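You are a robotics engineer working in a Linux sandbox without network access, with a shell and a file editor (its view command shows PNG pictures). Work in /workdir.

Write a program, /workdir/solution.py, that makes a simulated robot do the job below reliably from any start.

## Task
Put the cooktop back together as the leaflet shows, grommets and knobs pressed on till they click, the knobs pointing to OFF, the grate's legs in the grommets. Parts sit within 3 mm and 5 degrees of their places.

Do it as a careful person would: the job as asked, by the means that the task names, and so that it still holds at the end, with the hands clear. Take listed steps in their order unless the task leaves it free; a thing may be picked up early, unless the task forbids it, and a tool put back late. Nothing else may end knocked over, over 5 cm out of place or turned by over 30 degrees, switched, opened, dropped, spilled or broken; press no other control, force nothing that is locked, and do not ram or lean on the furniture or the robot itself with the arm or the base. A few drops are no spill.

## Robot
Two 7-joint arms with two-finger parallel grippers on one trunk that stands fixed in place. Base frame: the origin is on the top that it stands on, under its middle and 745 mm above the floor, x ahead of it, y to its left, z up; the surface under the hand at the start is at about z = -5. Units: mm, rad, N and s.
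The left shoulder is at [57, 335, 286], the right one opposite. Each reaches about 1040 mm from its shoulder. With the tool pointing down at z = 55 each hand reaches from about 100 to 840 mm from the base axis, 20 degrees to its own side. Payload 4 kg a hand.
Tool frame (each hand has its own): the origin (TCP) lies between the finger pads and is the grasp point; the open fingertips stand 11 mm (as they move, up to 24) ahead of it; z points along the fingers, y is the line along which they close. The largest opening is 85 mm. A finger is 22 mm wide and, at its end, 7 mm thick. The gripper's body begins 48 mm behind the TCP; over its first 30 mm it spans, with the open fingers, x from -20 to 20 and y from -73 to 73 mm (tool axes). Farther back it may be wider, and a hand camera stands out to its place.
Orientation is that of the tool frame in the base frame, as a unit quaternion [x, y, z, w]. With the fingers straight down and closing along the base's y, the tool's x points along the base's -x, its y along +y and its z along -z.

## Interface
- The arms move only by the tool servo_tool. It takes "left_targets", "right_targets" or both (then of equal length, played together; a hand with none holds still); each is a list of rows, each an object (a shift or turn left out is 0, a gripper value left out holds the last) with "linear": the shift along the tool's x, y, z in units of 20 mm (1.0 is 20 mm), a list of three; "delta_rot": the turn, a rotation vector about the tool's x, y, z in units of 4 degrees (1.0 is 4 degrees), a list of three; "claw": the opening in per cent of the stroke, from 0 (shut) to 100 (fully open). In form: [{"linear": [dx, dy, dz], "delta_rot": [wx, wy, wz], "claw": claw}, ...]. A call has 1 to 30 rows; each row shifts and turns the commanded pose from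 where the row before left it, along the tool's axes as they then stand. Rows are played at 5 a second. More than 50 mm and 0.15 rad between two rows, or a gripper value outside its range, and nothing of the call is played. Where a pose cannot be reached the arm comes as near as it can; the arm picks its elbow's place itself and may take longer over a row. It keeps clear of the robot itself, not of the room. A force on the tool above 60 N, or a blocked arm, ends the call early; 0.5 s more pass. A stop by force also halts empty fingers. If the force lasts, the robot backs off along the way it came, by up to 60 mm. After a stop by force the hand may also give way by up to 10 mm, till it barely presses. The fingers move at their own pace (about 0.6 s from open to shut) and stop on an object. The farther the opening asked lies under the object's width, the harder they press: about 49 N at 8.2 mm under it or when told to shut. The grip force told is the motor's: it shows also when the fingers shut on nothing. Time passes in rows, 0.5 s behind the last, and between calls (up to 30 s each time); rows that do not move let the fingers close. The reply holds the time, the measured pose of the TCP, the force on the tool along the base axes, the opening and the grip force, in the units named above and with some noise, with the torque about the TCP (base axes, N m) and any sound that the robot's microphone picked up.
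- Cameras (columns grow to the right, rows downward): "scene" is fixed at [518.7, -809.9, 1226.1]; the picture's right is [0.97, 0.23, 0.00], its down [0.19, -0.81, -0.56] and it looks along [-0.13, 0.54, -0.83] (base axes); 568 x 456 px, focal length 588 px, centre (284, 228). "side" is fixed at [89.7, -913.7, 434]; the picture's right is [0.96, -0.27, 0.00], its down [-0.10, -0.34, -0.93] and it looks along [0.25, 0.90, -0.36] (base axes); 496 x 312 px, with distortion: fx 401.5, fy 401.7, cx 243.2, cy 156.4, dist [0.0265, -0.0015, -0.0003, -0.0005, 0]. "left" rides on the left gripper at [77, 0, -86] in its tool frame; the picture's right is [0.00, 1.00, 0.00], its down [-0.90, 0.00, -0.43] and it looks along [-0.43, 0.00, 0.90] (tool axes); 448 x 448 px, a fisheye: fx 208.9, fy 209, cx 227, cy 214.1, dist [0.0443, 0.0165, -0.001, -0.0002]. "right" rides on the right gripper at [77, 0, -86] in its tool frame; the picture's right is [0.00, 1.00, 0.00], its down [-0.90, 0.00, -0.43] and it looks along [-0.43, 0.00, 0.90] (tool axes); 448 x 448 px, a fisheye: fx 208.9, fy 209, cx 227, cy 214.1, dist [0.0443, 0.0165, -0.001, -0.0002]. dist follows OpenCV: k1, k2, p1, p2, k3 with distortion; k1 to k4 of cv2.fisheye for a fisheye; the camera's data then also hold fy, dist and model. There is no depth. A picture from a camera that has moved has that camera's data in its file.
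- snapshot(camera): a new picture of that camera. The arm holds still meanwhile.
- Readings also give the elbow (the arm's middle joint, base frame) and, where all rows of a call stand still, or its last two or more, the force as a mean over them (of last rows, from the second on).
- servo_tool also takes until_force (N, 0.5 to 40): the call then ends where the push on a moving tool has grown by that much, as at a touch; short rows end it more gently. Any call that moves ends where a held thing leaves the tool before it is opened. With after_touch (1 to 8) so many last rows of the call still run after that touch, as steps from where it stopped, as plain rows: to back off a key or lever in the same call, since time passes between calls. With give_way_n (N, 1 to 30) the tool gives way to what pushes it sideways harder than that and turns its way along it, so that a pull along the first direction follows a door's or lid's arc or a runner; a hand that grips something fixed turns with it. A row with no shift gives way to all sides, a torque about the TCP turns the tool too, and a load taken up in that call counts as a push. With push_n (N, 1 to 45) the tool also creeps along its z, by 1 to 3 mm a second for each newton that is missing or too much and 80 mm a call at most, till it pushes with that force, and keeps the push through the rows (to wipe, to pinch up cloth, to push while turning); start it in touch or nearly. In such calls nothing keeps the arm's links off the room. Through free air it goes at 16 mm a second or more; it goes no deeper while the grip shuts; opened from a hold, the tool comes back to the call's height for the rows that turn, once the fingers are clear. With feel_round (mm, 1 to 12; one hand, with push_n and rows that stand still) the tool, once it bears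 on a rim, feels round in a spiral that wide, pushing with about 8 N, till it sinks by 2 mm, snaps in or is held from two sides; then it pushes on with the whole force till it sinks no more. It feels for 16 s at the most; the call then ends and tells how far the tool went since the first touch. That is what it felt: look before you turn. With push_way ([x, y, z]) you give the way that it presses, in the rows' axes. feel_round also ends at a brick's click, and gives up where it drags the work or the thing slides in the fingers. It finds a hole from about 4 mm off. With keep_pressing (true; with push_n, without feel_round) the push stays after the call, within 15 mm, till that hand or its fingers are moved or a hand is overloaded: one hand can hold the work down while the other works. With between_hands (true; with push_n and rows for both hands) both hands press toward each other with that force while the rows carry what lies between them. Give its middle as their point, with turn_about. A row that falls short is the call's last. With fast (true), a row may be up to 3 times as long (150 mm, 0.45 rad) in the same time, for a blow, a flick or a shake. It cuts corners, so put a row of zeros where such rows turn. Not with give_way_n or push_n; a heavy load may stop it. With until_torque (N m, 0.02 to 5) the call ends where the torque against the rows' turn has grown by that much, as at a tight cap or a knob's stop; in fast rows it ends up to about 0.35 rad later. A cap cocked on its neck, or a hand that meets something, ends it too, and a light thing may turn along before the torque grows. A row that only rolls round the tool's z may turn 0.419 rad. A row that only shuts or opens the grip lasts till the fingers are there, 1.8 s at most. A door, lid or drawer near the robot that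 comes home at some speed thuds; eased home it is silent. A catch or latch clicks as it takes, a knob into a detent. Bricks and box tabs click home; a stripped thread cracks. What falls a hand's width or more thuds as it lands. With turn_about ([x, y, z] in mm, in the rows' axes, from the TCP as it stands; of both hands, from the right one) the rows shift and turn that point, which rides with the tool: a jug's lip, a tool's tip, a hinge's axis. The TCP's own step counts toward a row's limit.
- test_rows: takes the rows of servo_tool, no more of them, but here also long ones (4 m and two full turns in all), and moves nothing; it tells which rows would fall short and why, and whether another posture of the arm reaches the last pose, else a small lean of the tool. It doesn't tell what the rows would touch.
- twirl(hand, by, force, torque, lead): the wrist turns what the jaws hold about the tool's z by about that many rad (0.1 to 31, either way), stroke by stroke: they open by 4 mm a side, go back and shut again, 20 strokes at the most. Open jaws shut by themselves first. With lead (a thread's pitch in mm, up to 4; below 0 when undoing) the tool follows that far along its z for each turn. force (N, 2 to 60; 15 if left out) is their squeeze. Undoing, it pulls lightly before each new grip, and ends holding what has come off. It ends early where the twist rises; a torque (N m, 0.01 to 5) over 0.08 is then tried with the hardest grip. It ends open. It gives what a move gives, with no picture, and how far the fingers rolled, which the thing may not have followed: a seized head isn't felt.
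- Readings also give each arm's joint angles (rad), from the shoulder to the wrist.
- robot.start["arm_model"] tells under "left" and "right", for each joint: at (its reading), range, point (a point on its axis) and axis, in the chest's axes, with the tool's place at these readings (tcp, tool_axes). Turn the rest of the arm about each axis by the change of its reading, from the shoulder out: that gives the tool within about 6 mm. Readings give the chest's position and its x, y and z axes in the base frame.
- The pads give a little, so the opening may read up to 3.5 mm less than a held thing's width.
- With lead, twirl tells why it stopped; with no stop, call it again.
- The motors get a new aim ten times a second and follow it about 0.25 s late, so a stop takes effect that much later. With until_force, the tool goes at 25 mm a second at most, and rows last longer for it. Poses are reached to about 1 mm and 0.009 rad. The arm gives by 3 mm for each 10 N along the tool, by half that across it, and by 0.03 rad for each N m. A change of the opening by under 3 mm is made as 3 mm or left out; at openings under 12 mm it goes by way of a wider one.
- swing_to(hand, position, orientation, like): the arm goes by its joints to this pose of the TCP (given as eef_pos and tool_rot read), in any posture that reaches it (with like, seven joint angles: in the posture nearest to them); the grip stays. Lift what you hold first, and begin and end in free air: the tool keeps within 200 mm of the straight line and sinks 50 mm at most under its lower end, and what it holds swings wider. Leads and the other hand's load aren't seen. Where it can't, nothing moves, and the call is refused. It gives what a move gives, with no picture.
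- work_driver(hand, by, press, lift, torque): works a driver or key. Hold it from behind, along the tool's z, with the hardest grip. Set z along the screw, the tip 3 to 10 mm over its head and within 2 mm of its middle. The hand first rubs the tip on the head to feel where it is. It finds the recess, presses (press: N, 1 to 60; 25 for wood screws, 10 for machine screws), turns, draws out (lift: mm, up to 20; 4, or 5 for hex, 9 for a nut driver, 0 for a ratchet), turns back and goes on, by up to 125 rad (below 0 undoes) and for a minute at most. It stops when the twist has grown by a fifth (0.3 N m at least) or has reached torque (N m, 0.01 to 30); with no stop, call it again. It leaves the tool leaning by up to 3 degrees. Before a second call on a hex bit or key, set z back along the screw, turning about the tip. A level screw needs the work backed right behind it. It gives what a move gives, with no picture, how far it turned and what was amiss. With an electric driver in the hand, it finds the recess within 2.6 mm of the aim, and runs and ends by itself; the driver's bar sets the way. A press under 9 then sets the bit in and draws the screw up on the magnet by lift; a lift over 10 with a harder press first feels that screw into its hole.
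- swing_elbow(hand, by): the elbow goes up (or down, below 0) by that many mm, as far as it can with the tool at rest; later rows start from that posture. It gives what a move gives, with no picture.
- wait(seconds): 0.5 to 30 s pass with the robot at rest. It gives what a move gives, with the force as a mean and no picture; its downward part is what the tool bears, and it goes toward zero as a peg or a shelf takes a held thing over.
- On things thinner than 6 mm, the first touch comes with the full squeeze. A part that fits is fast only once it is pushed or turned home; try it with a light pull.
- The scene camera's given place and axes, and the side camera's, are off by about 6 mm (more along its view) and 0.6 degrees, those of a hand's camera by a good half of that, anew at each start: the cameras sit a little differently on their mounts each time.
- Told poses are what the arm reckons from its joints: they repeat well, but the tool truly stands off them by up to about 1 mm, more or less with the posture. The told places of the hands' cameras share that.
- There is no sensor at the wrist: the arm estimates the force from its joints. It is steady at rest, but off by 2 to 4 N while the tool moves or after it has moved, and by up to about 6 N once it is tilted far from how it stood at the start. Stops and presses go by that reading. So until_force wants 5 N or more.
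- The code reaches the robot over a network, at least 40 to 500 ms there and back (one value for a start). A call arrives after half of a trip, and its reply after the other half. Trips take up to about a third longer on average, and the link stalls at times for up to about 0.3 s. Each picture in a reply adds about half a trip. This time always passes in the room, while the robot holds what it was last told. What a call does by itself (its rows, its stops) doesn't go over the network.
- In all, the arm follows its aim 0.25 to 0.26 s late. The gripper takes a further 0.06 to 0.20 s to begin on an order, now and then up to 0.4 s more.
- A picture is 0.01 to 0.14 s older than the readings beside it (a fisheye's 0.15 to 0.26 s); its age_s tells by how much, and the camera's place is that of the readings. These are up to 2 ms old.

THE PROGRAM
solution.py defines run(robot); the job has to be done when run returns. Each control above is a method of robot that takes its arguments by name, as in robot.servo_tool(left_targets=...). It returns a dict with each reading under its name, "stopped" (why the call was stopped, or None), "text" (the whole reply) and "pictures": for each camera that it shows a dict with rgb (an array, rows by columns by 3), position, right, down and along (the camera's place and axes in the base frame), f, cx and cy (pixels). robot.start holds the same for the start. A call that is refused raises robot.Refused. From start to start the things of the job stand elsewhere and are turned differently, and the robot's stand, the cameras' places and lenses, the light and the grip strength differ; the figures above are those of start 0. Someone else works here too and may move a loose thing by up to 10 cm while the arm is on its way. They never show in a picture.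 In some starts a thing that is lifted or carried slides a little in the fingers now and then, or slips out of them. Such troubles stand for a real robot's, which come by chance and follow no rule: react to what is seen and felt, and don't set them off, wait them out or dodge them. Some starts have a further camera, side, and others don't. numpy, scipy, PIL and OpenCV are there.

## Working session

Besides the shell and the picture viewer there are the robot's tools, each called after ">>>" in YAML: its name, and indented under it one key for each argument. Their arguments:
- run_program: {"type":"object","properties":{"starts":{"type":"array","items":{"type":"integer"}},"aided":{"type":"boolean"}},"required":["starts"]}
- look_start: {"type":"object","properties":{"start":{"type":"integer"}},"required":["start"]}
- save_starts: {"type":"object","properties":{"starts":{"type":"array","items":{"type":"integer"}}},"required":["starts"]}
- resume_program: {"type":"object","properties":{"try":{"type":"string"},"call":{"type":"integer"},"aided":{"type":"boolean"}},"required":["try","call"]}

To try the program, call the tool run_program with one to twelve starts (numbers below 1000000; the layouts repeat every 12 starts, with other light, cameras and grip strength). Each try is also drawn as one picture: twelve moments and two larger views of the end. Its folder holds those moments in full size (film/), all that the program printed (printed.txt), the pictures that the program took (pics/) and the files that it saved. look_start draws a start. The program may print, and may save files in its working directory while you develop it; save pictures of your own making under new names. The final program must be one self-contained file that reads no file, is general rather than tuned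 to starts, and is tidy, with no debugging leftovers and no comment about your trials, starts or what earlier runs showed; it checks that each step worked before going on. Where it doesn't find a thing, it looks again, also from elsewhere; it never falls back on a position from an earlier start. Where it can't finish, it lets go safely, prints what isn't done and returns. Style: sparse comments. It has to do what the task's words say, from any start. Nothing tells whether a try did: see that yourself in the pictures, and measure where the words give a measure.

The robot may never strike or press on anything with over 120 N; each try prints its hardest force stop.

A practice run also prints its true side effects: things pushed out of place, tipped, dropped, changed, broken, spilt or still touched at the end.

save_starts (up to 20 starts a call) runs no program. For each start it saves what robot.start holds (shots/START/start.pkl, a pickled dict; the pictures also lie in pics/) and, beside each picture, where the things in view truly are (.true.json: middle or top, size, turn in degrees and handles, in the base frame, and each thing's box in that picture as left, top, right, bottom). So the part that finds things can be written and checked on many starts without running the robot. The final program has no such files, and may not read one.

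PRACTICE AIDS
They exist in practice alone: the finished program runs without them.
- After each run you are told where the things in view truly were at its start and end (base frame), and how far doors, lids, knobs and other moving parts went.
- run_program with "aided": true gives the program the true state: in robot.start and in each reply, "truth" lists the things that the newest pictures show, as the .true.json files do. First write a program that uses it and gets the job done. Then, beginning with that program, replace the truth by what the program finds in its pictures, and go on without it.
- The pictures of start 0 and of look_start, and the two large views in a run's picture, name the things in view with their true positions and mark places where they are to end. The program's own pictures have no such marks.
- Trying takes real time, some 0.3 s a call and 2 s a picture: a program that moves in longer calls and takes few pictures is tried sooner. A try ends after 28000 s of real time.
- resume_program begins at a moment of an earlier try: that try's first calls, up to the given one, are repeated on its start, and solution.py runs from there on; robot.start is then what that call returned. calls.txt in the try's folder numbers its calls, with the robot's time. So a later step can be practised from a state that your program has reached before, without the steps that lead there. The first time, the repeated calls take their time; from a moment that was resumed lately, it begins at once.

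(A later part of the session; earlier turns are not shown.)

View /tmp/last.png

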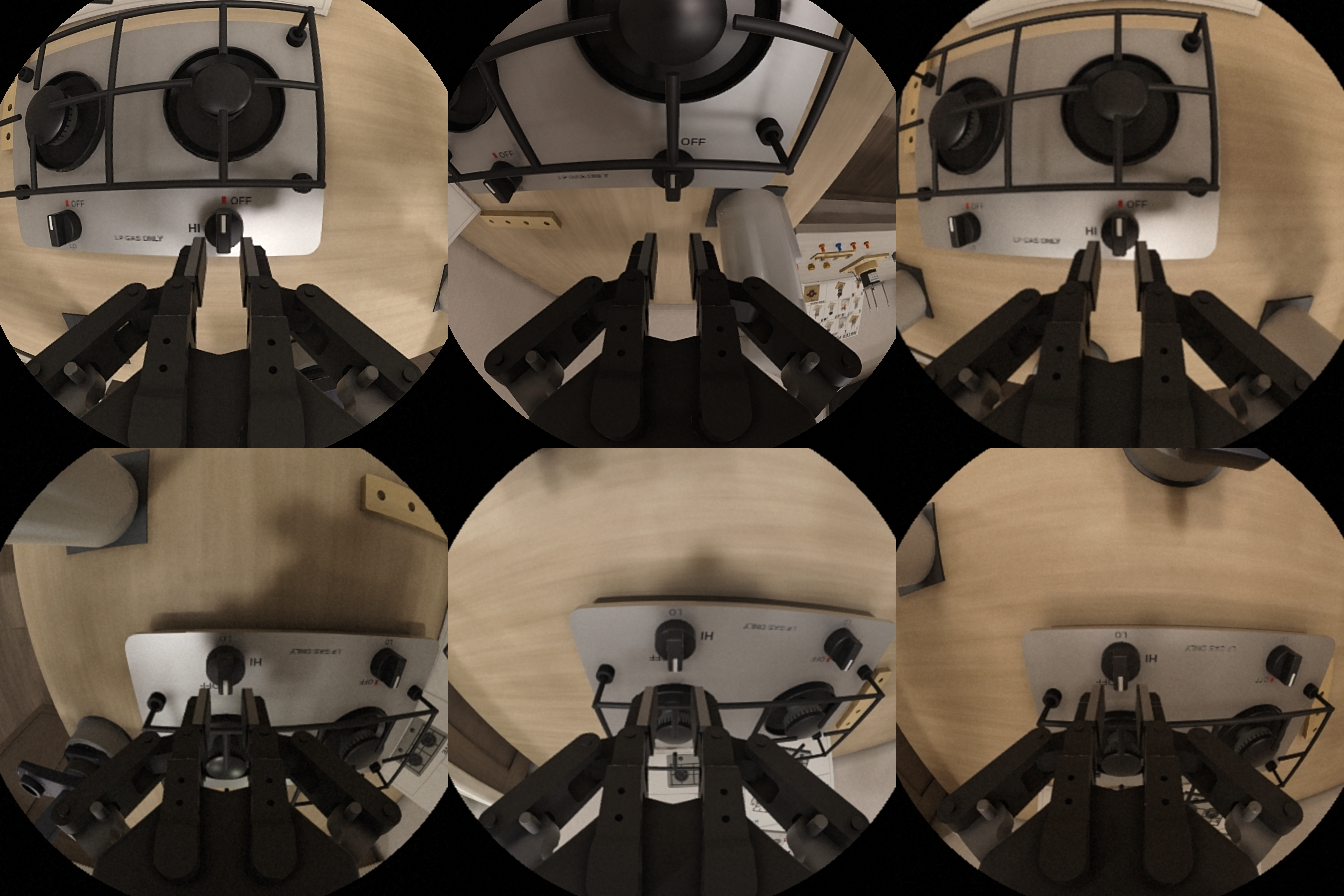

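>>> run_program:
  starts: [114,115,116,117,118,119,120,121,122,123,124,125]

```text
start 114: the program ran to its end; ended at 977 s after 497 calls; force stops 0; side effects: none; picture: runs/037_start114/film.png
truly, at the start (base frame, mm): cooktop middle [250.0, 18.0, 27.0], turned -3.0 degrees; drip ring middle [300.0, -356.0, 8.0], turned -84.0 degrees; large burner crown middle [134.0, -210.0, 11.0], turned 76.0 degrees; large burner cap middle [297.0, -197.0, 5.0], turned -108.0 degrees; drip ring middle [458.0, -373.0, 8.0], turned 47.0 degrees; small burner crown middle [488.0, -185.0, 11.0], turned 42.0 degrees; small burner cap middle [607.0, -212.0, 5.0], turned -111.0 degrees; pan grate middle [446.0, 546.0, 21.0], turned -5.0 degrees; gas knob middle [213.0, 355.0, 12.0], turned 149.0 degrees; gas knob middle [290.0, 240.0, 12.0], turned -127.0 degrees; grate grommet middle [237.0, 217.0, 7.0], turned -35.0 degrees; grate grommet middle [445.0, 207.0, 7.0], turned -63.0 degrees; grate grommet middle [634.0, 370.0, 7.0], turned -105.0 degrees; grate grommet middle [376.0, 250.0, 7.0], turned -147.0 degrees; grommet block middle [453.0, 314.0, 5.0], turned -91.0 degrees; leaflet middle [621.0, 72.0, 131.0], turned -91.0 degrees
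truly, at the end (base frame, mm): cooktop middle [250.0, 18.0, 27.0], turned -3.0 degrees; drip ring middle [166.0, 47.0, 44.0], turned -57.0 degrees; large burner crown middle [166.0, 48.0, 55.0], turned 88.0 degrees; large burner cap middle [166.0, 48.0, 69.0], turned -112.0 degrees; drip ring middle [336.0, 39.0, 44.0], turned 103.0 degrees; small burner crown middle [336.0, 38.0, 55.0], turned 38.0 degrees; small burner cap middle [337.0, 39.0, 69.0], turned -69.0 degrees; pan grate middle [251.0, 43.0, 68.0], turned -3.0 degrees; gas knob middle [330.0, -74.0, 58.0], turned -3.0 degrees; gas knob middle [160.0, -65.0, 58.0], turned -4.0 degrees; grate grommet middle [410.0, 107.0, 45.0], turned -59.0 degrees; grate grommet middle [101.0, 125.0, 45.0], turned -99.0 degrees; grate grommet middle [402.0, -38.0, 45.0], turned -124.0 degrees; grate grommet middle [93.0, -20.0, 45.0], turned 45.0 degrees
Setback with the grate: it did not lie as expected.
The cooktop is assembled.

start 115: the program ran to its end; ended at 772 s after 449 calls; force stops 0; side effects: none; picture: runs/037_start115/film.png
truly, at the start (base frame, mm): cooktop middle [343.0, 169.0, 26.0], turned -96.0 degrees; drip ring middle [207.0, -182.0, 7.0], turned 36.0 degrees; large burner crown middle [300.0, -64.0, 10.0], turned 92.0 degrees; large burner cap middle [39.0, 130.0, 4.0], turned -119.0 degrees; drip ring middle [364.0, -239.0, 7.0], turned -17.0 degrees; small burner crown middle [395.0, -80.0, 10.0], turned 149.0 degrees; small burner cap middle [514.0, -148.0, 4.0], turned 153.0 degrees; pan grate middle [575.0, 552.0, 19.0], turned 177.0 degrees; gas knob middle [163.0, 113.0, 10.0], turned 96.0 degrees; gas knob middle [194.0, 358.0, 10.0], turned 24.0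 degrees; grate grommet middle [259.0, 521.0, 6.0], turned 17.0 degrees; grate grommet middle [251.0, 601.0, 6.0], turned -135.0 degrees; grate grommet middle [508.0, 433.0, 6.0], turned 83.0 degrees; grate grommet middle [494.0, 215.0, 6.0], turned 22.0 degrees; grommet block middle [473.0, 394.0, 3.0], turned -96.0 degrees; leaflet middle [625.0, 124.0, 129.0], turned -100.0 degrees
truly, at the end (base frame, mm): cooktop middle [343.0, 169.0, 26.0], turned -96.0 degrees; drip ring middle [378.0, 250.0, 43.0], turned 105.0 degrees; large burner crown middle [378.0, 251.0, 54.0], turned 145.0 degrees; large burner cap middle [378.0, 251.0, 68.0], turned -140.0 degrees; drip ring middle [358.0, 81.0, 43.0], turned 6.0 degrees; small burner crown middle [359.0, 81.0, 54.0], turned 159.0 degrees; small burner cap middle [359.0, 81.0, 68.0], turned 132.0 degrees; pan grate middle [368.0, 166.0, 66.0], turned 84.0 degrees; gas knob middle [265.0, 263.0, 56.0], turned -96.0 degrees; gas knob middle [246.0, 94.0, 56.0], turned -96.0 degrees; grate grommet middle [423.0, 4.0, 44.0], turned -66.0 degrees; grate grommet middle [313.0, 328.0, 44.0], turned 173.0 degrees; grate grommet middle [457.0, 312.0, 44.0], turned 75.0 degrees; grate grommet middle [279.0, 20.0, 44.0], turned 30.0 degrees
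The cooktop is assembled.

start 116: the program ran to its end; ended at 931 s after 499 calls; force stops 0; side effects: none; picture: runs/037_start116/film.png
truly, at the start (base frame, mm): cooktop middle [337.0, -38.0, 25.0], turned -79.0 degrees; drip ring middle [220.0, -395.0, 6.0], turned 28.0 degrees; large burner crown middle [358.0, -383.0, 9.0], turned 6.0 degrees; large burner cap middle [157.0, -158.0, 3.0], turned 133.0 degrees; drip ring middle [516.0, -442.0, 6.0], turned 10.0 degrees; small burner crown middle [422.0, -296.0, 9.0], turned 14.0 degrees; small burner cap middle [507.0, -278.0, 3.0], turned -36.0 degrees; pan grate middle [397.0, 437.0, 19.0], turned -174.0 degrees; gas knob middle [126.0, -66.0, 10.0], turned 170.0 degrees; gas knob middle [185.0, 206.0, 10.0], turned -116.0 degrees; grate grommet middle [262.0, 233.0, 5.0], turned -85.0 degrees; grate grommet middle [148.0, 289.0, 5.0], turned -97.0 degrees; grate grommet middle [457.0, 255.0, 11.0], turned -100.0 degrees; grate grommet middle [427.0, 194.0, 5.0], turned 96.0 degrees; grommet block middle [435.0, 259.0, 3.0], turned -100.0 degrees; leaflet middle [588.0, 7.0, 129.0], turned -84.0 degrees
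truly, at the end (base frame, mm): cooktop middle [337.0, -38.0, 25.0], turned -79.0 degrees; drip ring middle [378.0, -116.0, 42.0], turned 143.0 degrees; large burner crown middle [345.0, 50.0, 53.0], turned 78.0 degrees; large burner cap middle [345.0, 50.0, 67.0], turned 174.0 degrees; drip ring middle [346.0, 50.0, 42.0], turned 80.0 degrees; small burner crown middle [378.0, -116.0, 53.0], turned 56.0 degrees; small burner cap middle [378.0, -116.0, 67.0], turned -40.0 degrees; pan grate middle [362.0, -33.0, 66.0], turned 101.0 degrees; gas knob middle [267.0, -138.0, 56.0], turned -79.0 degrees; gas knob middle [234.0, 28.0, 56.0], turned -79.0 degrees; grate grommet middle [320.0, -199.0, 43.0], turned -111.0 degrees; grate grommet middle [260.0, 105.0, 43.0], turned -41.0 degrees; grate grommet middle [463.0, -171.0, 43.0], turned -138.0 degrees; grate grommet middle [403.0, 133.0, 43.0], turned 92.0 degrees
Setback with the grommet: the left arm stopped on its way: stopped (left hand): the held thing left the tool; the commanded pose is now the measured one.
The cooktop is assembled.

start 117: the program ran to its end; ended at 149 s after 109 calls; force stops 0; side effects: none; picture: runs/037_start117/film.png
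truly, at the start (base frame, mm): cooktop middle [774.0, -311.0, -141.0], turned 91.0 degrees; drip ring middle [336.0, -279.0, -160.0], turned 69.0 degrees; large burner crown middle [475.0, -188.0, -157.0], turned -102.0 degrees; large burner cap middle [562.0, -448.0, -163.0], turned -52.0 degrees; drip ring middle [424.0, -565.0, -160.0], turned -130.0 degrees; small burner crown middle [570.0, -332.0, -157.0], turned 90.0 degrees; small burner cap middle [473.0, -386.0, -163.0], turned 158.0 degrees; pan grate middle [1209.0, -294.0, -148.0], turned 80.0 degrees; gas knob middle [931.0, -405.0, -157.0], turned 72.0 degrees; gas knob middle [943.0, -285.0, -157.0], turned -129.0 degrees; grate grommet middle [977.0, -494.0, -161.0], turned 81.0 degrees; grate grommet middle [860.0, -527.0, -161.0], turned 175.0 degrees; grate grommet middle [937.0, -542.0, -161.0], turned -176.0 degrees; grate grommet middle [939.0, -463.0, -161.0], turned -17.0 degrees; leaflet middle [774.0, -678.0, -38.0], turned 179.0 degrees
truly, at the end (base frame, mm): cooktop middle [774.0, -311.0, -141.0], turned 91.0 degrees; drip ring middle [336.0, -279.0, -160.0], turned 69.0 degrees; large burner crown middle [475.0, -188.0, -157.0], turned -102.0 degrees; large burner cap middle [562.0, -448.0, -163.0], turned -52.0 degrees; drip ring middle [424.0, -565.0, -160.0], turned -130.0 degrees; small burner crown middle [570.0, -332.0, -157.0], turned 90.0 degrees; small burner cap middle [473.0, -386.0, -163.0], turned 158.0 degrees; pan grate middle [1209.0, -294.0, -148.0], turned 80.0 degrees; gas knob middle [931.0, -405.0, -157.0], turned 72.0 degrees; gas knob middle [943.0, -285.0, -157.0], turned -129.0 degrees; grate grommet middle [977.0, -494.0, -161.0], turned 81.0 degrees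; grate grommet middle [860.0, -527.0, -161.0], turned 175.0 degrees; grate grommet middle [937.0, -542.0, -161.0], turned -176.0 degrees; grate grommet middle [939.0, -463.0, -161.0], turned -17.0 degrees
Stopped: the cooktop and its leaflet were not found within reach. Not mounted: grommet, grommet, grommet, grommet, drip ring, drip ring, large crown, small crown, large cap, small cap, grate, knob, knob.

start 118: the program ran to its end; ended at 761 s after 485 calls; force stops 0; side effects: none; picture: runs/037_start118/film.png
truly, at the start (base frame, mm): cooktop middle [325.0, 117.0, 21.0], turned -87.0 degrees; drip ring middle [218.0, -311.0, 2.0], turned -140.0 degrees; large burner crown middle [110.0, -56.0, 5.0], turned 10.0 degrees; large burner cap middle [401.0, -105.0, -1.0], turned -85.0 degrees; drip ring middle [493.0, -331.0, 2.0], turned 53.0 degrees; small burner crown middle [562.0, -152.0, 5.0], turned 52.0 degrees; small burner cap middle [367.0, -224.0, -1.0], turned -152.0 degrees; pan grate middle [317.0, 591.0, 14.0], turned 82.0 degrees; gas knob middle [602.0, 394.0, 5.0], turned -58.0 degrees; gas knob middle [144.0, 115.0, 5.0], turned 18.0 degrees; grate grommet middle [269.0, 386.0, 1.0], turned 53.0 degrees; grate grommet middle [476.0, 199.0, 1.0], turned 143.0 degrees; grate grommet middle [274.0, 335.0, 1.0], turned -68.0 degrees; grate grommet middle [527.0, 418.0, 1.0], turned 142.0 degrees; leaflet middle [610.0, 123.0, 124.0], turned -86.0 degrees; grommet block middle [420.0, 360.0, -2.0], turned -87.0 degrees
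truly, at the end (base frame, mm): cooktop middle [325.0, 117.0, 21.0], turned -88.0 degrees; drip ring middle [354.0, 32.0, 38.0], turned -81.0 degrees; large burner crown middle [346.0, 203.0, 49.0], turned 27.0 degrees; large burner cap middle [346.0, 203.0, 63.0], turned -68.0 degrees; drip ring middle [346.0, 204.0, 38.0], turned 115.0 degrees; small burner crown middle [354.0, 33.0, 49.0], turned 114.0 degrees; small burner cap middle [354.0, 33.0, 63.0], turned -150.0 degrees; pan grate middle [350.0, 119.0, 61.0], turned 93.0 degrees; gas knob middle [241.0, 29.0, 51.0], turned -87.0 degrees; gas knob middle [234.0, 198.0, 51.0], turned -88.0 degrees; grate grommet middle [271.0, 270.0, 39.0], turned 27.0 degrees; grate grommet middle [429.0, -33.0, 39.0], turned 159.0 degrees; grate grommet middle [284.0, -40.0, 39.0], turned -140.0 degrees; grate grommet middle [416.0, 276.0, 39.0], turned 114.0 degrees
The cooktop is assembled.

start 119: the program ran to its end; ended at 787 s after 527 calls; force stops 0; side effects: none; picture: runs/037_start119/film.png
truly, at the start (base frame, mm): cooktop middle [352.0, 74.0, 23.0], turned -87.0 degrees; drip ring middle [225.0, -341.0, 4.0], turned -88.0 degrees; large burner crown middle [113.0, -209.0, 7.0], turned 8.0 degrees; large burner cap middle [175.0, -74.0, 1.0], turned -160.0 degrees; drip ring middle [393.0, -268.0, 4.0], turned -130.0 degrees; small burner crown middle [536.0, -213.0, 7.0], turned -171.0 degrees; small burner cap middle [600.0, -241.0, 1.0], turned 89.0 degrees; pan grate middle [445.0, 524.0, 17.0], turned -70.0 degrees; gas knob middle [125.0, 101.0, 8.0], turned -10.0 degrees; gas knob middle [130.0, 40.0, 8.0], turned -51.0 degrees; grate grommet middle [60.0, 200.0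, 3.0], turned -118.0 degrees; grate grommet middle [241.0, 290.0, 3.0], turned -180.0 degrees; grate grommet middle [222.0, 363.0, 3.0], turned -22.0 degrees; grate grommet middle [614.0, 351.0, 3.0], turned 119.0 degrees; grommet block middle [430.0, 302.0, 1.0], turned -86.0 degrees; leaflet middle [596.0, 59.0, 127.0], turned -86.0 degrees
truly, at the end (base frame, mm): cooktop middle [352.0, 74.0, 23.0], turned -87.0 degrees; drip ring middle [382.0, -10.0, 40.0], turned -12.0 degrees; large burner crown middle [372.0, 160.0, 51.0], turned -79.0 degrees; large burner cap middle [372.0, 161.0, 65.0], turned 159.0 degrees; drip ring middle [373.0, 160.0, 40.0], turned -51.0 degrees; small burner crown middle [382.0, -9.0, 51.0], turned -124.0 degrees; small burner cap middle [382.0, -9.0, 65.0], turned 92.0 degrees; pan grate middle [376.0, 76.0, 64.0], turned -87.0 degrees; gas knob middle [269.0, -16.0, 54.0], turned -87.0 degrees; gas knob middle [259.0, 154.0, 54.0], turned -87.0 degrees; grate grommet middle [313.0, -84.0, 41.0], turned -55.0 degrees; grate grommet middle [458.0, -76.0, 41.0], turned -107.0 degrees; grate grommet middle [296.0, 226.0, 41.0], turned -77.0 degrees; grate grommet middle [441.0, 234.0, 41.0], turned 115.0 degrees
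Setback with the large crown: a large crown was no longer in its place.
The cooktop is assembled.

start 120: the program ran to its end; ended at 1000 s after 549 calls; force stops 1, the hardest at 60 N; side effects: none; picture: runs/037_start120/film.png
truly, at the start (base frame, mm): cooktop middle [307.0, 27.0, 26.0], turned -86.0 degrees; drip ring middle [237.0, -352.0, 7.0], turned 156.0 degrees; large burner crown middle [67.0, -76.0, 10.0], turned -172.0 degrees; large burner cap middle [381.0, -230.0, 4.0], turned -146.0 degrees; drip ring middle [406.0, -376.0, 7.0], turned -52.0 degrees; small burner crown middle [122.0, -221.0, 10.0], turned -73.0 degrees; small burner cap middle [624.0, -294.0, 4.0], turned 116.0 degrees; pan grate middle [379.0, 490.0, 20.0], turned -78.0 degrees; gas knob middle [223.0, 297.0, 11.0], turned 19.0 degrees; gas knob middle [133.0, 247.0, 11.0], turned 17.0 degrees; grate grommet middle [139.0, 135.0, 6.0], turned 159.0 degrees; grate grommet middle [136.0, 347.0, 6.0], turned 87.0 degrees; grate grommet middle [443.0, 232.0, 6.0], turned -64.0 degrees; grate grommet middle [541.0, 250.0, 6.0], turned 63.0 degrees; leaflet middle [609.0, -22.0, 130.0], turned -87.0 degrees; grommet block middle [397.0, 271.0, 4.0], turned -86.0 degrees
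truly, at the end (base frame, mm): cooktop middle [304.0, 28.0, 26.0], turned -87.0 degrees; drip ring middle [326.0, 113.0, 43.0], turned -126.0 degrees; large burner crown middle [326.0, 114.0, 54.0], turned -49.0 degrees; large burner cap middle [325.0, 113.0, 68.0], turned -128.0 degrees; drip ring middle [333.0, -56.0, 43.0], turned 11.0 degrees; small burner crown middle [333.0, -56.0, 54.0], turned -70.0 degrees; small burner cap middle [333.0, -56.0, 68.0], turned -167.0 degrees; pan grate middle [329.0, 29.0, 67.0], turned -87.0 degrees; gas knob middle [220.0, -61.0, 57.0], turned -88.0 degrees; gas knob middle [213.0, 109.0, 57.0], turned -88.0 degrees; grate grommet middle [250.0, 180.0, 45.0], turned -178.0 degrees; grate grommet middle [264.0, -129.0, 45.0], turned -106.0 degrees; grate grommet middle [395.0, 187.0, 45.0], turned -67.0 degrees
Setback with the grommet: the right arm refused a swing: it found no way there; nothing moved.
Setback with the grommet: the right arm refused a swing: it found no way there; nothing moved.
Setback with the grommet: the right arm refused a swing: it found no way there; nothing moved.
The cooktop is assembled.

start 121: the program ran to its end; ended at 966 s after 556 calls; force stops 0; side effects: none; picture: runs/037_start121/film.png
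truly, at the start (base frame, mm): cooktop middle [344.0, 13.0, 28.0], turned -86.0 degrees; drip ring middle [260.0, -372.0, 9.0], turned 165.0 degrees; large burner crown middle [170.0, -81.0, 12.0], turned -66.0 degrees; large burner cap middle [302.0, -224.0, 6.0], turned 3.0 degrees; drip ring middle [429.0, -269.0, 9.0], turned -113.0 degrees; small burner crown middle [528.0, -451.0, 12.0], turned -167.0 degrees; small burner cap middle [575.0, -300.0, 6.0], turned -123.0 degrees; pan grate middle [391.0, 499.0, 21.0], turned -89.0 degrees; gas knob middle [133.0, 83.0, 12.0], turned 151.0 degrees; gas knob middle [486.0, 124.0, 12.0], turned 93.0 degrees; grate grommet middle [153.0, 321.0, 8.0], turned 6.0 degrees; grate grommet middle [190.0, 98.0, 8.0], turned -41.0 degrees; grate grommet middle [457.0, 228.0, 8.0], turned 25.0 degrees; grate grommet middle [553.0, 331.0, 8.0], turned 113.0 degrees; leaflet middle [622.0, 31.0, 132.0], turned -86.0 degrees; grommet block middle [434.0, 257.0, 5.0], turned -86.0 degrees
truly, at the end (base frame, mm): cooktop middle [344.0, 13.0, 28.0], turned -86.0 degrees; drip ring middle [375.0, -70.0, 45.0], turned 152.0 degrees; large burner crown middle [364.0, 100.0, 56.0], turned -30.0 degrees; large burner cap middle [364.0, 100.0, 70.0], turned 37.0 degrees; drip ring middle [364.0, 99.0, 45.0], turned -94.0 degrees; small burner crown middle [374.0, -70.0, 56.0], turned -118.0 degrees; small burner cap middle [374.0, -69.0, 70.0], turned -74.0 degrees; pan grate middle [369.0, 15.0, 69.0], turned -87.0 degrees; gas knob middle [261.0, -77.0, 58.0], turned -86.0 degrees; gas knob middle [251.0, 93.0, 58.0], turned -86.0 degrees; grate grommet middle [287.0, 165.0, 46.0], turned 89.0 degrees; grate grommet middle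 [432.0, 174.0, 46.0], turned 11.0 degrees; grate grommet middle [451.0, -135.0, 46.0], turned -65.0 degrees; grate grommet middle [306.0, -144.0, 46.0], turned 57.0 degrees
Setback with the grommet: a grommet was no longer in its place.
Setback with the grommet: it did not lie as expected.
The cooktop is assembled.

start 122: the program ran to its end; ended at 1146 s after 639 calls; force stops 0; side effects: none; picture: runs/037_start122/film.png
truly, at the start (base frame, mm): cooktop middle [284.0, 86.0, 25.0], turned -178.0 degrees; drip ring middle [300.0, -299.0, 6.0], turned 106.0 degrees; large burner crown middle [136.0, -162.0, 9.0], turned -76.0 degrees; large burner cap middle [221.0, -117.0, 3.0], turned -101.0 degrees; drip ring middle [472.0, -330.0, 6.0], turned 143.0 degrees; small burner crown middle [455.0, -102.0, 9.0], turned -113.0 degrees; small burner cap middle [496.0, -186.0, 3.0], turned -44.0 degrees; pan grate middle [245.0, 528.0, 19.0], turned -17.0 degrees; gas knob middle [214.0, 339.0, 10.0], turned 106.0 degrees; gas knob middle [264.0, 250.0, 10.0], turned -14.0 degrees; grate grommet middle [141.0, 249.0, 5.0], turned -81.0 degrees; grate grommet middle [389.0, 295.0, 5.0], turned 8.0 degrees; grate grommet middle [505.0, 456.0, 5.0], turned 88.0 degrees; grate grommet middle [507.0, 411.0, 5.0], turned 69.0 degrees; grommet block middle [420.0, 355.0, 3.0], turned -89.0 degrees; leaflet middle [610.0, 117.0, 129.0], turned -89.0 degrees
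truly, at the end (base frame, mm): cooktop middle [284.0, 86.0, 25.0], turned -178.0 degrees; drip ring middle [200.0, 59.0, 42.0], turned 168.0 degrees; large burner crown middle [371.0, 64.0, 53.0], turned -179.0 degrees; large burner cap middle [370.0, 64.0, 67.0], turned -99.0 degrees; drip ring middle [370.0, 64.0, 42.0], turned -169.0 degrees; small burner crown middle [200.0, 58.0, 53.0], turned -66.0 degrees; small burner cap middle [201.0, 58.0, 67.0], turned 3.0 degrees; pan grate middle [285.0, 61.0, 66.0], turned -178.0 degrees; gas knob middle [197.0, 172.0, 56.0], turned -178.0 degrees; gas knob middle [367.0, 177.0, 56.0], turned -178.0 degrees; grate grommet middle [128.0, 129.0, 43.0], turned -94.0 degrees; grate grommet middle [442.0, -6.0, 43.0], turned -35.0 degrees; grate grommet middle [133.0, -16.0, 43.0], turned -21.0 degrees; grate grommet middle [438.0, 139.0, 43.0], turned -171.0 degrees
Setback with the grommet: it slipped out of the fingers.
Setback with the grommet: a grommet was no longer in its place.
Setback with the grommet: the right arm found no free way.
Setback with the grommet: the left arm refused a swing: it found no way there; nothing moved.
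Setback with the grommet: the left arm refused a swing: it found no way there; nothing moved.
Setback with the grommet: the right arm found no free way.
Setting the grommet down on the spot: the left arm refused a swing: it found no way there; nothing moved
Setback with the grommet: the left arm refused a swing: it found no way there; nothing moved.
The cooktop is assembled.

start 123: the program ran to its end; ended at 869 s after 509 calls; force stops 0; side effects: none; picture: runs/037_start123/film.png
truly, at the start (base frame, mm): cooktop middle [352.0, -381.0, 29.0], turned -96.0 degrees; drip ring middle [169.0, -783.0, 10.0], turned 121.0 degrees; large burner crown middle [158.0, -524.0, 13.0], turned -16.0 degrees; large burner cap middle [462.0, -679.0, 7.0], turned -36.0 degrees; drip ring middle [507.0, -826.0, 10.0], turned 138.0 degrees; small burner crown middle [624.0, -638.0, 13.0], turned 31.0 degrees; small burner cap middle [360.0, -639.0, 7.0], turned -10.0 degrees; pan grate middle [259.0, 33.0, 22.0], turned 167.0 degrees; gas knob middle [178.0, -403.0, 13.0], turned -5.0 degrees; gas knob middle [492.0, -56.0, 13.0], turned -168.0 degrees; grate grommet middle [169.0, -159.0, 9.0], turned 34.0 degrees; grate grommet middle [151.0, -202.0, 9.0], turned 24.0 degrees; grate grommet middle [609.0, -48.0, 9.0], turned 87.0 degrees; grate grommet middle [550.0, -67.0, 9.0], turned -175.0 degrees; leaflet middle [619.0, -377.0, 132.0], turned -91.0 degrees; grommet block middle [435.0, -135.0, 6.0], turned -89.0 degrees
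truly, at the end (base frame, mm): cooktop middle [352.0, -381.0, 29.0], turned -96.0 degrees; drip ring middle [387.0, -299.0, 46.0], turned -155.0 degrees; large burner crown middle [386.0, -299.0, 57.0], turned 23.0 degrees; large burner cap middle [385.0, -299.0, 71.0], turned 18.0 degrees; drip ring middle [368.0, -469.0, 46.0], turned -169.0 degrees; small burner crown middle [367.0, -468.0, 57.0], turned -95.0 degrees; small burner cap middle [366.0, -468.0, 71.0], turned 14.0 degrees; pan grate middle [377.0, -384.0, 69.0], turned 84.0 degrees; gas knob middle [255.0, -456.0, 59.0], turned -97.0 degrees; gas knob middle [274.0, -287.0, 59.0], turned -96.0 degrees; grate grommet middle [322.0, -222.0, 47.0], turned -34.0 degrees; grate grommet middle [288.0, -530.0, 47.0], turned -74.0 degrees; grate grommet middle [432.0, -546.0, 47.0], turned 26.0 degrees; grate grommet middle [466.0, -238.0, 47.0], turned -180.0 degrees
The cooktop is assembled.

start 124: the program ran to its end; ended at 907 s after 508 calls; force stops 0; side effects: none; picture: runs/037_start124/film.png
truly, at the start (base frame, mm): cooktop middle [344.0, 133.0, 26.0], turned -100.0 degrees; drip ring middle [137.0, -165.0, 7.0], turned -92.0 degrees; large burner crown middle [257.0, -231.0, 10.0], turned 122.0 degrees; large burner cap middle [114.0, 45.0, 4.0], turned 35.0 degrees; drip ring middle [477.0, -300.0, 7.0], turned 42.0 degrees; small burner crown middle [572.0, -161.0, 10.0], turned 165.0 degrees; small burner cap middle [280.0, -105.0, 4.0], turned 54.0 degrees; pan grate middle [537.0, 625.0, 20.0], turned -148.0 degrees; gas knob middle [134.0, 183.0, 11.0], turned -37.0 degrees; gas knob middle [266.0, 428.0, 11.0], turned 127.0 degrees; grate grommet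 middle [499.0, 355.0, 6.0], turned 58.0 degrees; grate grommet middle [312.0, 541.0, 6.0], turned -41.0 degrees; grate grommet middle [607.0, 417.0, 6.0], turned -142.0 degrees; grate grommet middle [395.0, 352.0, 6.0], turned 97.0 degrees; grommet block middle [470.0, 400.0, 4.0], turned -95.0 degrees; leaflet middle [640.0, 139.0, 130.0], turned -95.0 degrees
truly, at the end (base frame, mm): cooktop middle [344.0, 133.0, 26.0], turned -100.0 degrees; drip ring middle [383.0, 212.0, 43.0], turned -28.0 degrees; large burner crown middle [384.0, 212.0, 54.0], turned 66.0 degrees; large burner cap middle [383.0, 212.0, 68.0], turned 160.0 degrees; drip ring middle [354.0, 44.0, 43.0], turned -16.0 degrees; small burner crown middle [353.0, 45.0, 54.0], turned -176.0 degrees; small burner cap middle [353.0, 45.0, 68.0], turned 74.0 degrees; pan grate middle [368.0, 129.0, 67.0], turned 80.0 degrees; gas knob middle [272.0, 233.0, 57.0], turned -100.0 degrees; gas knob middle [242.0, 65.0, 57.0], turned -100.0 degrees; grate grommet middle [412.0, -37.0, 45.0], turned 11.0 degrees; grate grommet middle [269.0, -11.0, 45.0], turned -145.0 degrees; grate grommet middle [325.0, 294.0, 45.0], turned -170.0 degrees; grate grommet middle [468.0, 268.0, 45.0], turned 88.0 degrees
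Setback with the large crown: a large crown was no longer in its place.
The cooktop is assembled.

start 125: the program ran to its end; ended at 1131 s after 648 calls; force stops 0; side effects: none; picture: runs/037_start125/film.png
truly, at the start (base frame, mm): cooktop middle [311.0, 10.0, 23.0], turned -94.0 degrees; drip ring middle [203.0, -406.0, 4.0], turned -105.0 degrees; large burner crown middle [106.0, -122.0, 7.0], turned 72.0 degrees; large burner cap middle [184.0, -280.0, 1.0], turned 114.0 degrees; drip ring middle [397.0, -292.0, 4.0], turned 95.0 degrees; small burner crown middle [390.0, -414.0, 7.0], turned 92.0 degrees; small burner cap middle [528.0, -304.0, 1.0], turned -1.0 degrees; pan grate middle [385.0, 476.0, 16.0], turned -35.0 degrees; gas knob middle [86.0, 25.0, 7.0], turned 35.0 degrees; gas knob middle [166.0, 210.0, 7.0], turned -95.0 degrees; grate grommet middle [474.0, 226.0, 3.0], turned 180.0 degrees; grate grommet middle [99.0, 174.0, 3.0], turned 22.0 degrees; grate grommet middle [285.0, 281.0, 3.0], turned 21.0 degrees; grate grommet middle [470.0, 93.0, 3.0], turned -95.0 degrees; leaflet middle [598.0, -44.0, 127.0], turned -92.0 degrees; grommet block middle [335.0, 258.0, 0.0], turned -70.0 degrees
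truly, at the end (base frame, mm): cooktop middle [311.0, 10.0, 23.0], turned -94.0 degrees; drip ring middle [331.0, -77.0, 40.0], turned -3.0 degrees; large burner crown middle [341.0, 93.0, 51.0], turned 99.0 degrees; large burner cap middle [341.0, 94.0, 65.0], turned 155.0 degrees; drip ring middle [342.0, 93.0, 40.0], turned 151.0 degrees; small burner crown middle [330.0, -76.0, 51.0], turned 149.0 degrees; small burner cap middle [330.0, -76.0, 65.0], turned 70.0 degrees; pan grate middle [336.0, 9.0, 64.0], turned -94.0 degrees; gas knob middle [217.0, -69.0, 53.0], turned -94.0 degrees; gas knob middle [228.0, 100.0, 53.0], turned -94.0 degrees; grate grommet middle [418.0, 158.0, 41.0], turned 153.0 degrees; grate grommet middle [253.0, -142.0, 41.0], turned 176.0 degrees; grate grommet middle [273.0, 168.0, 41.0], turned -1.0 degrees; grate grommet middle [398.0, -151.0, 41.0], turned -58.0 degrees
Setback with the grommet: a grommet was no longer in its place.
The cooktop is assembled.
```

```bash
cd /workdir && head -5 runs/037_start120/calls.txt | cut -c1-220; grep -n -i "stop\|refus" runs/037_start120/calls.txt | cut -c1-200 | head -40; echo; grep -n -i "refus" runs/037_start122/calls.txt | cut -c1-200 | head; ls src; wc -l src/*
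```

```text
1 1.3 s servo_tool
2 2.6 s wait
3 2.8 s snapshot
4 3.9 s servo_tool
5 5.2 s wait

aa_geometry.py
ab_hand.py
b_parts.py
c_vision.py
d_finding.py
e_arm.py
f_mover.py
g_looking.py
h_planning.py
i_job.py
  185 src/aa_geometry.py
   35 src/ab_hand.py
  184 src/b_parts.py
  168 src/c_vision.py
  434 src/d_finding.py
  145 src/e_arm.py
  165 src/f_mover.py
  131 src/g_looking.py
  130 src/h_planning.py
  221 src/i_job.py
 1798 total
```

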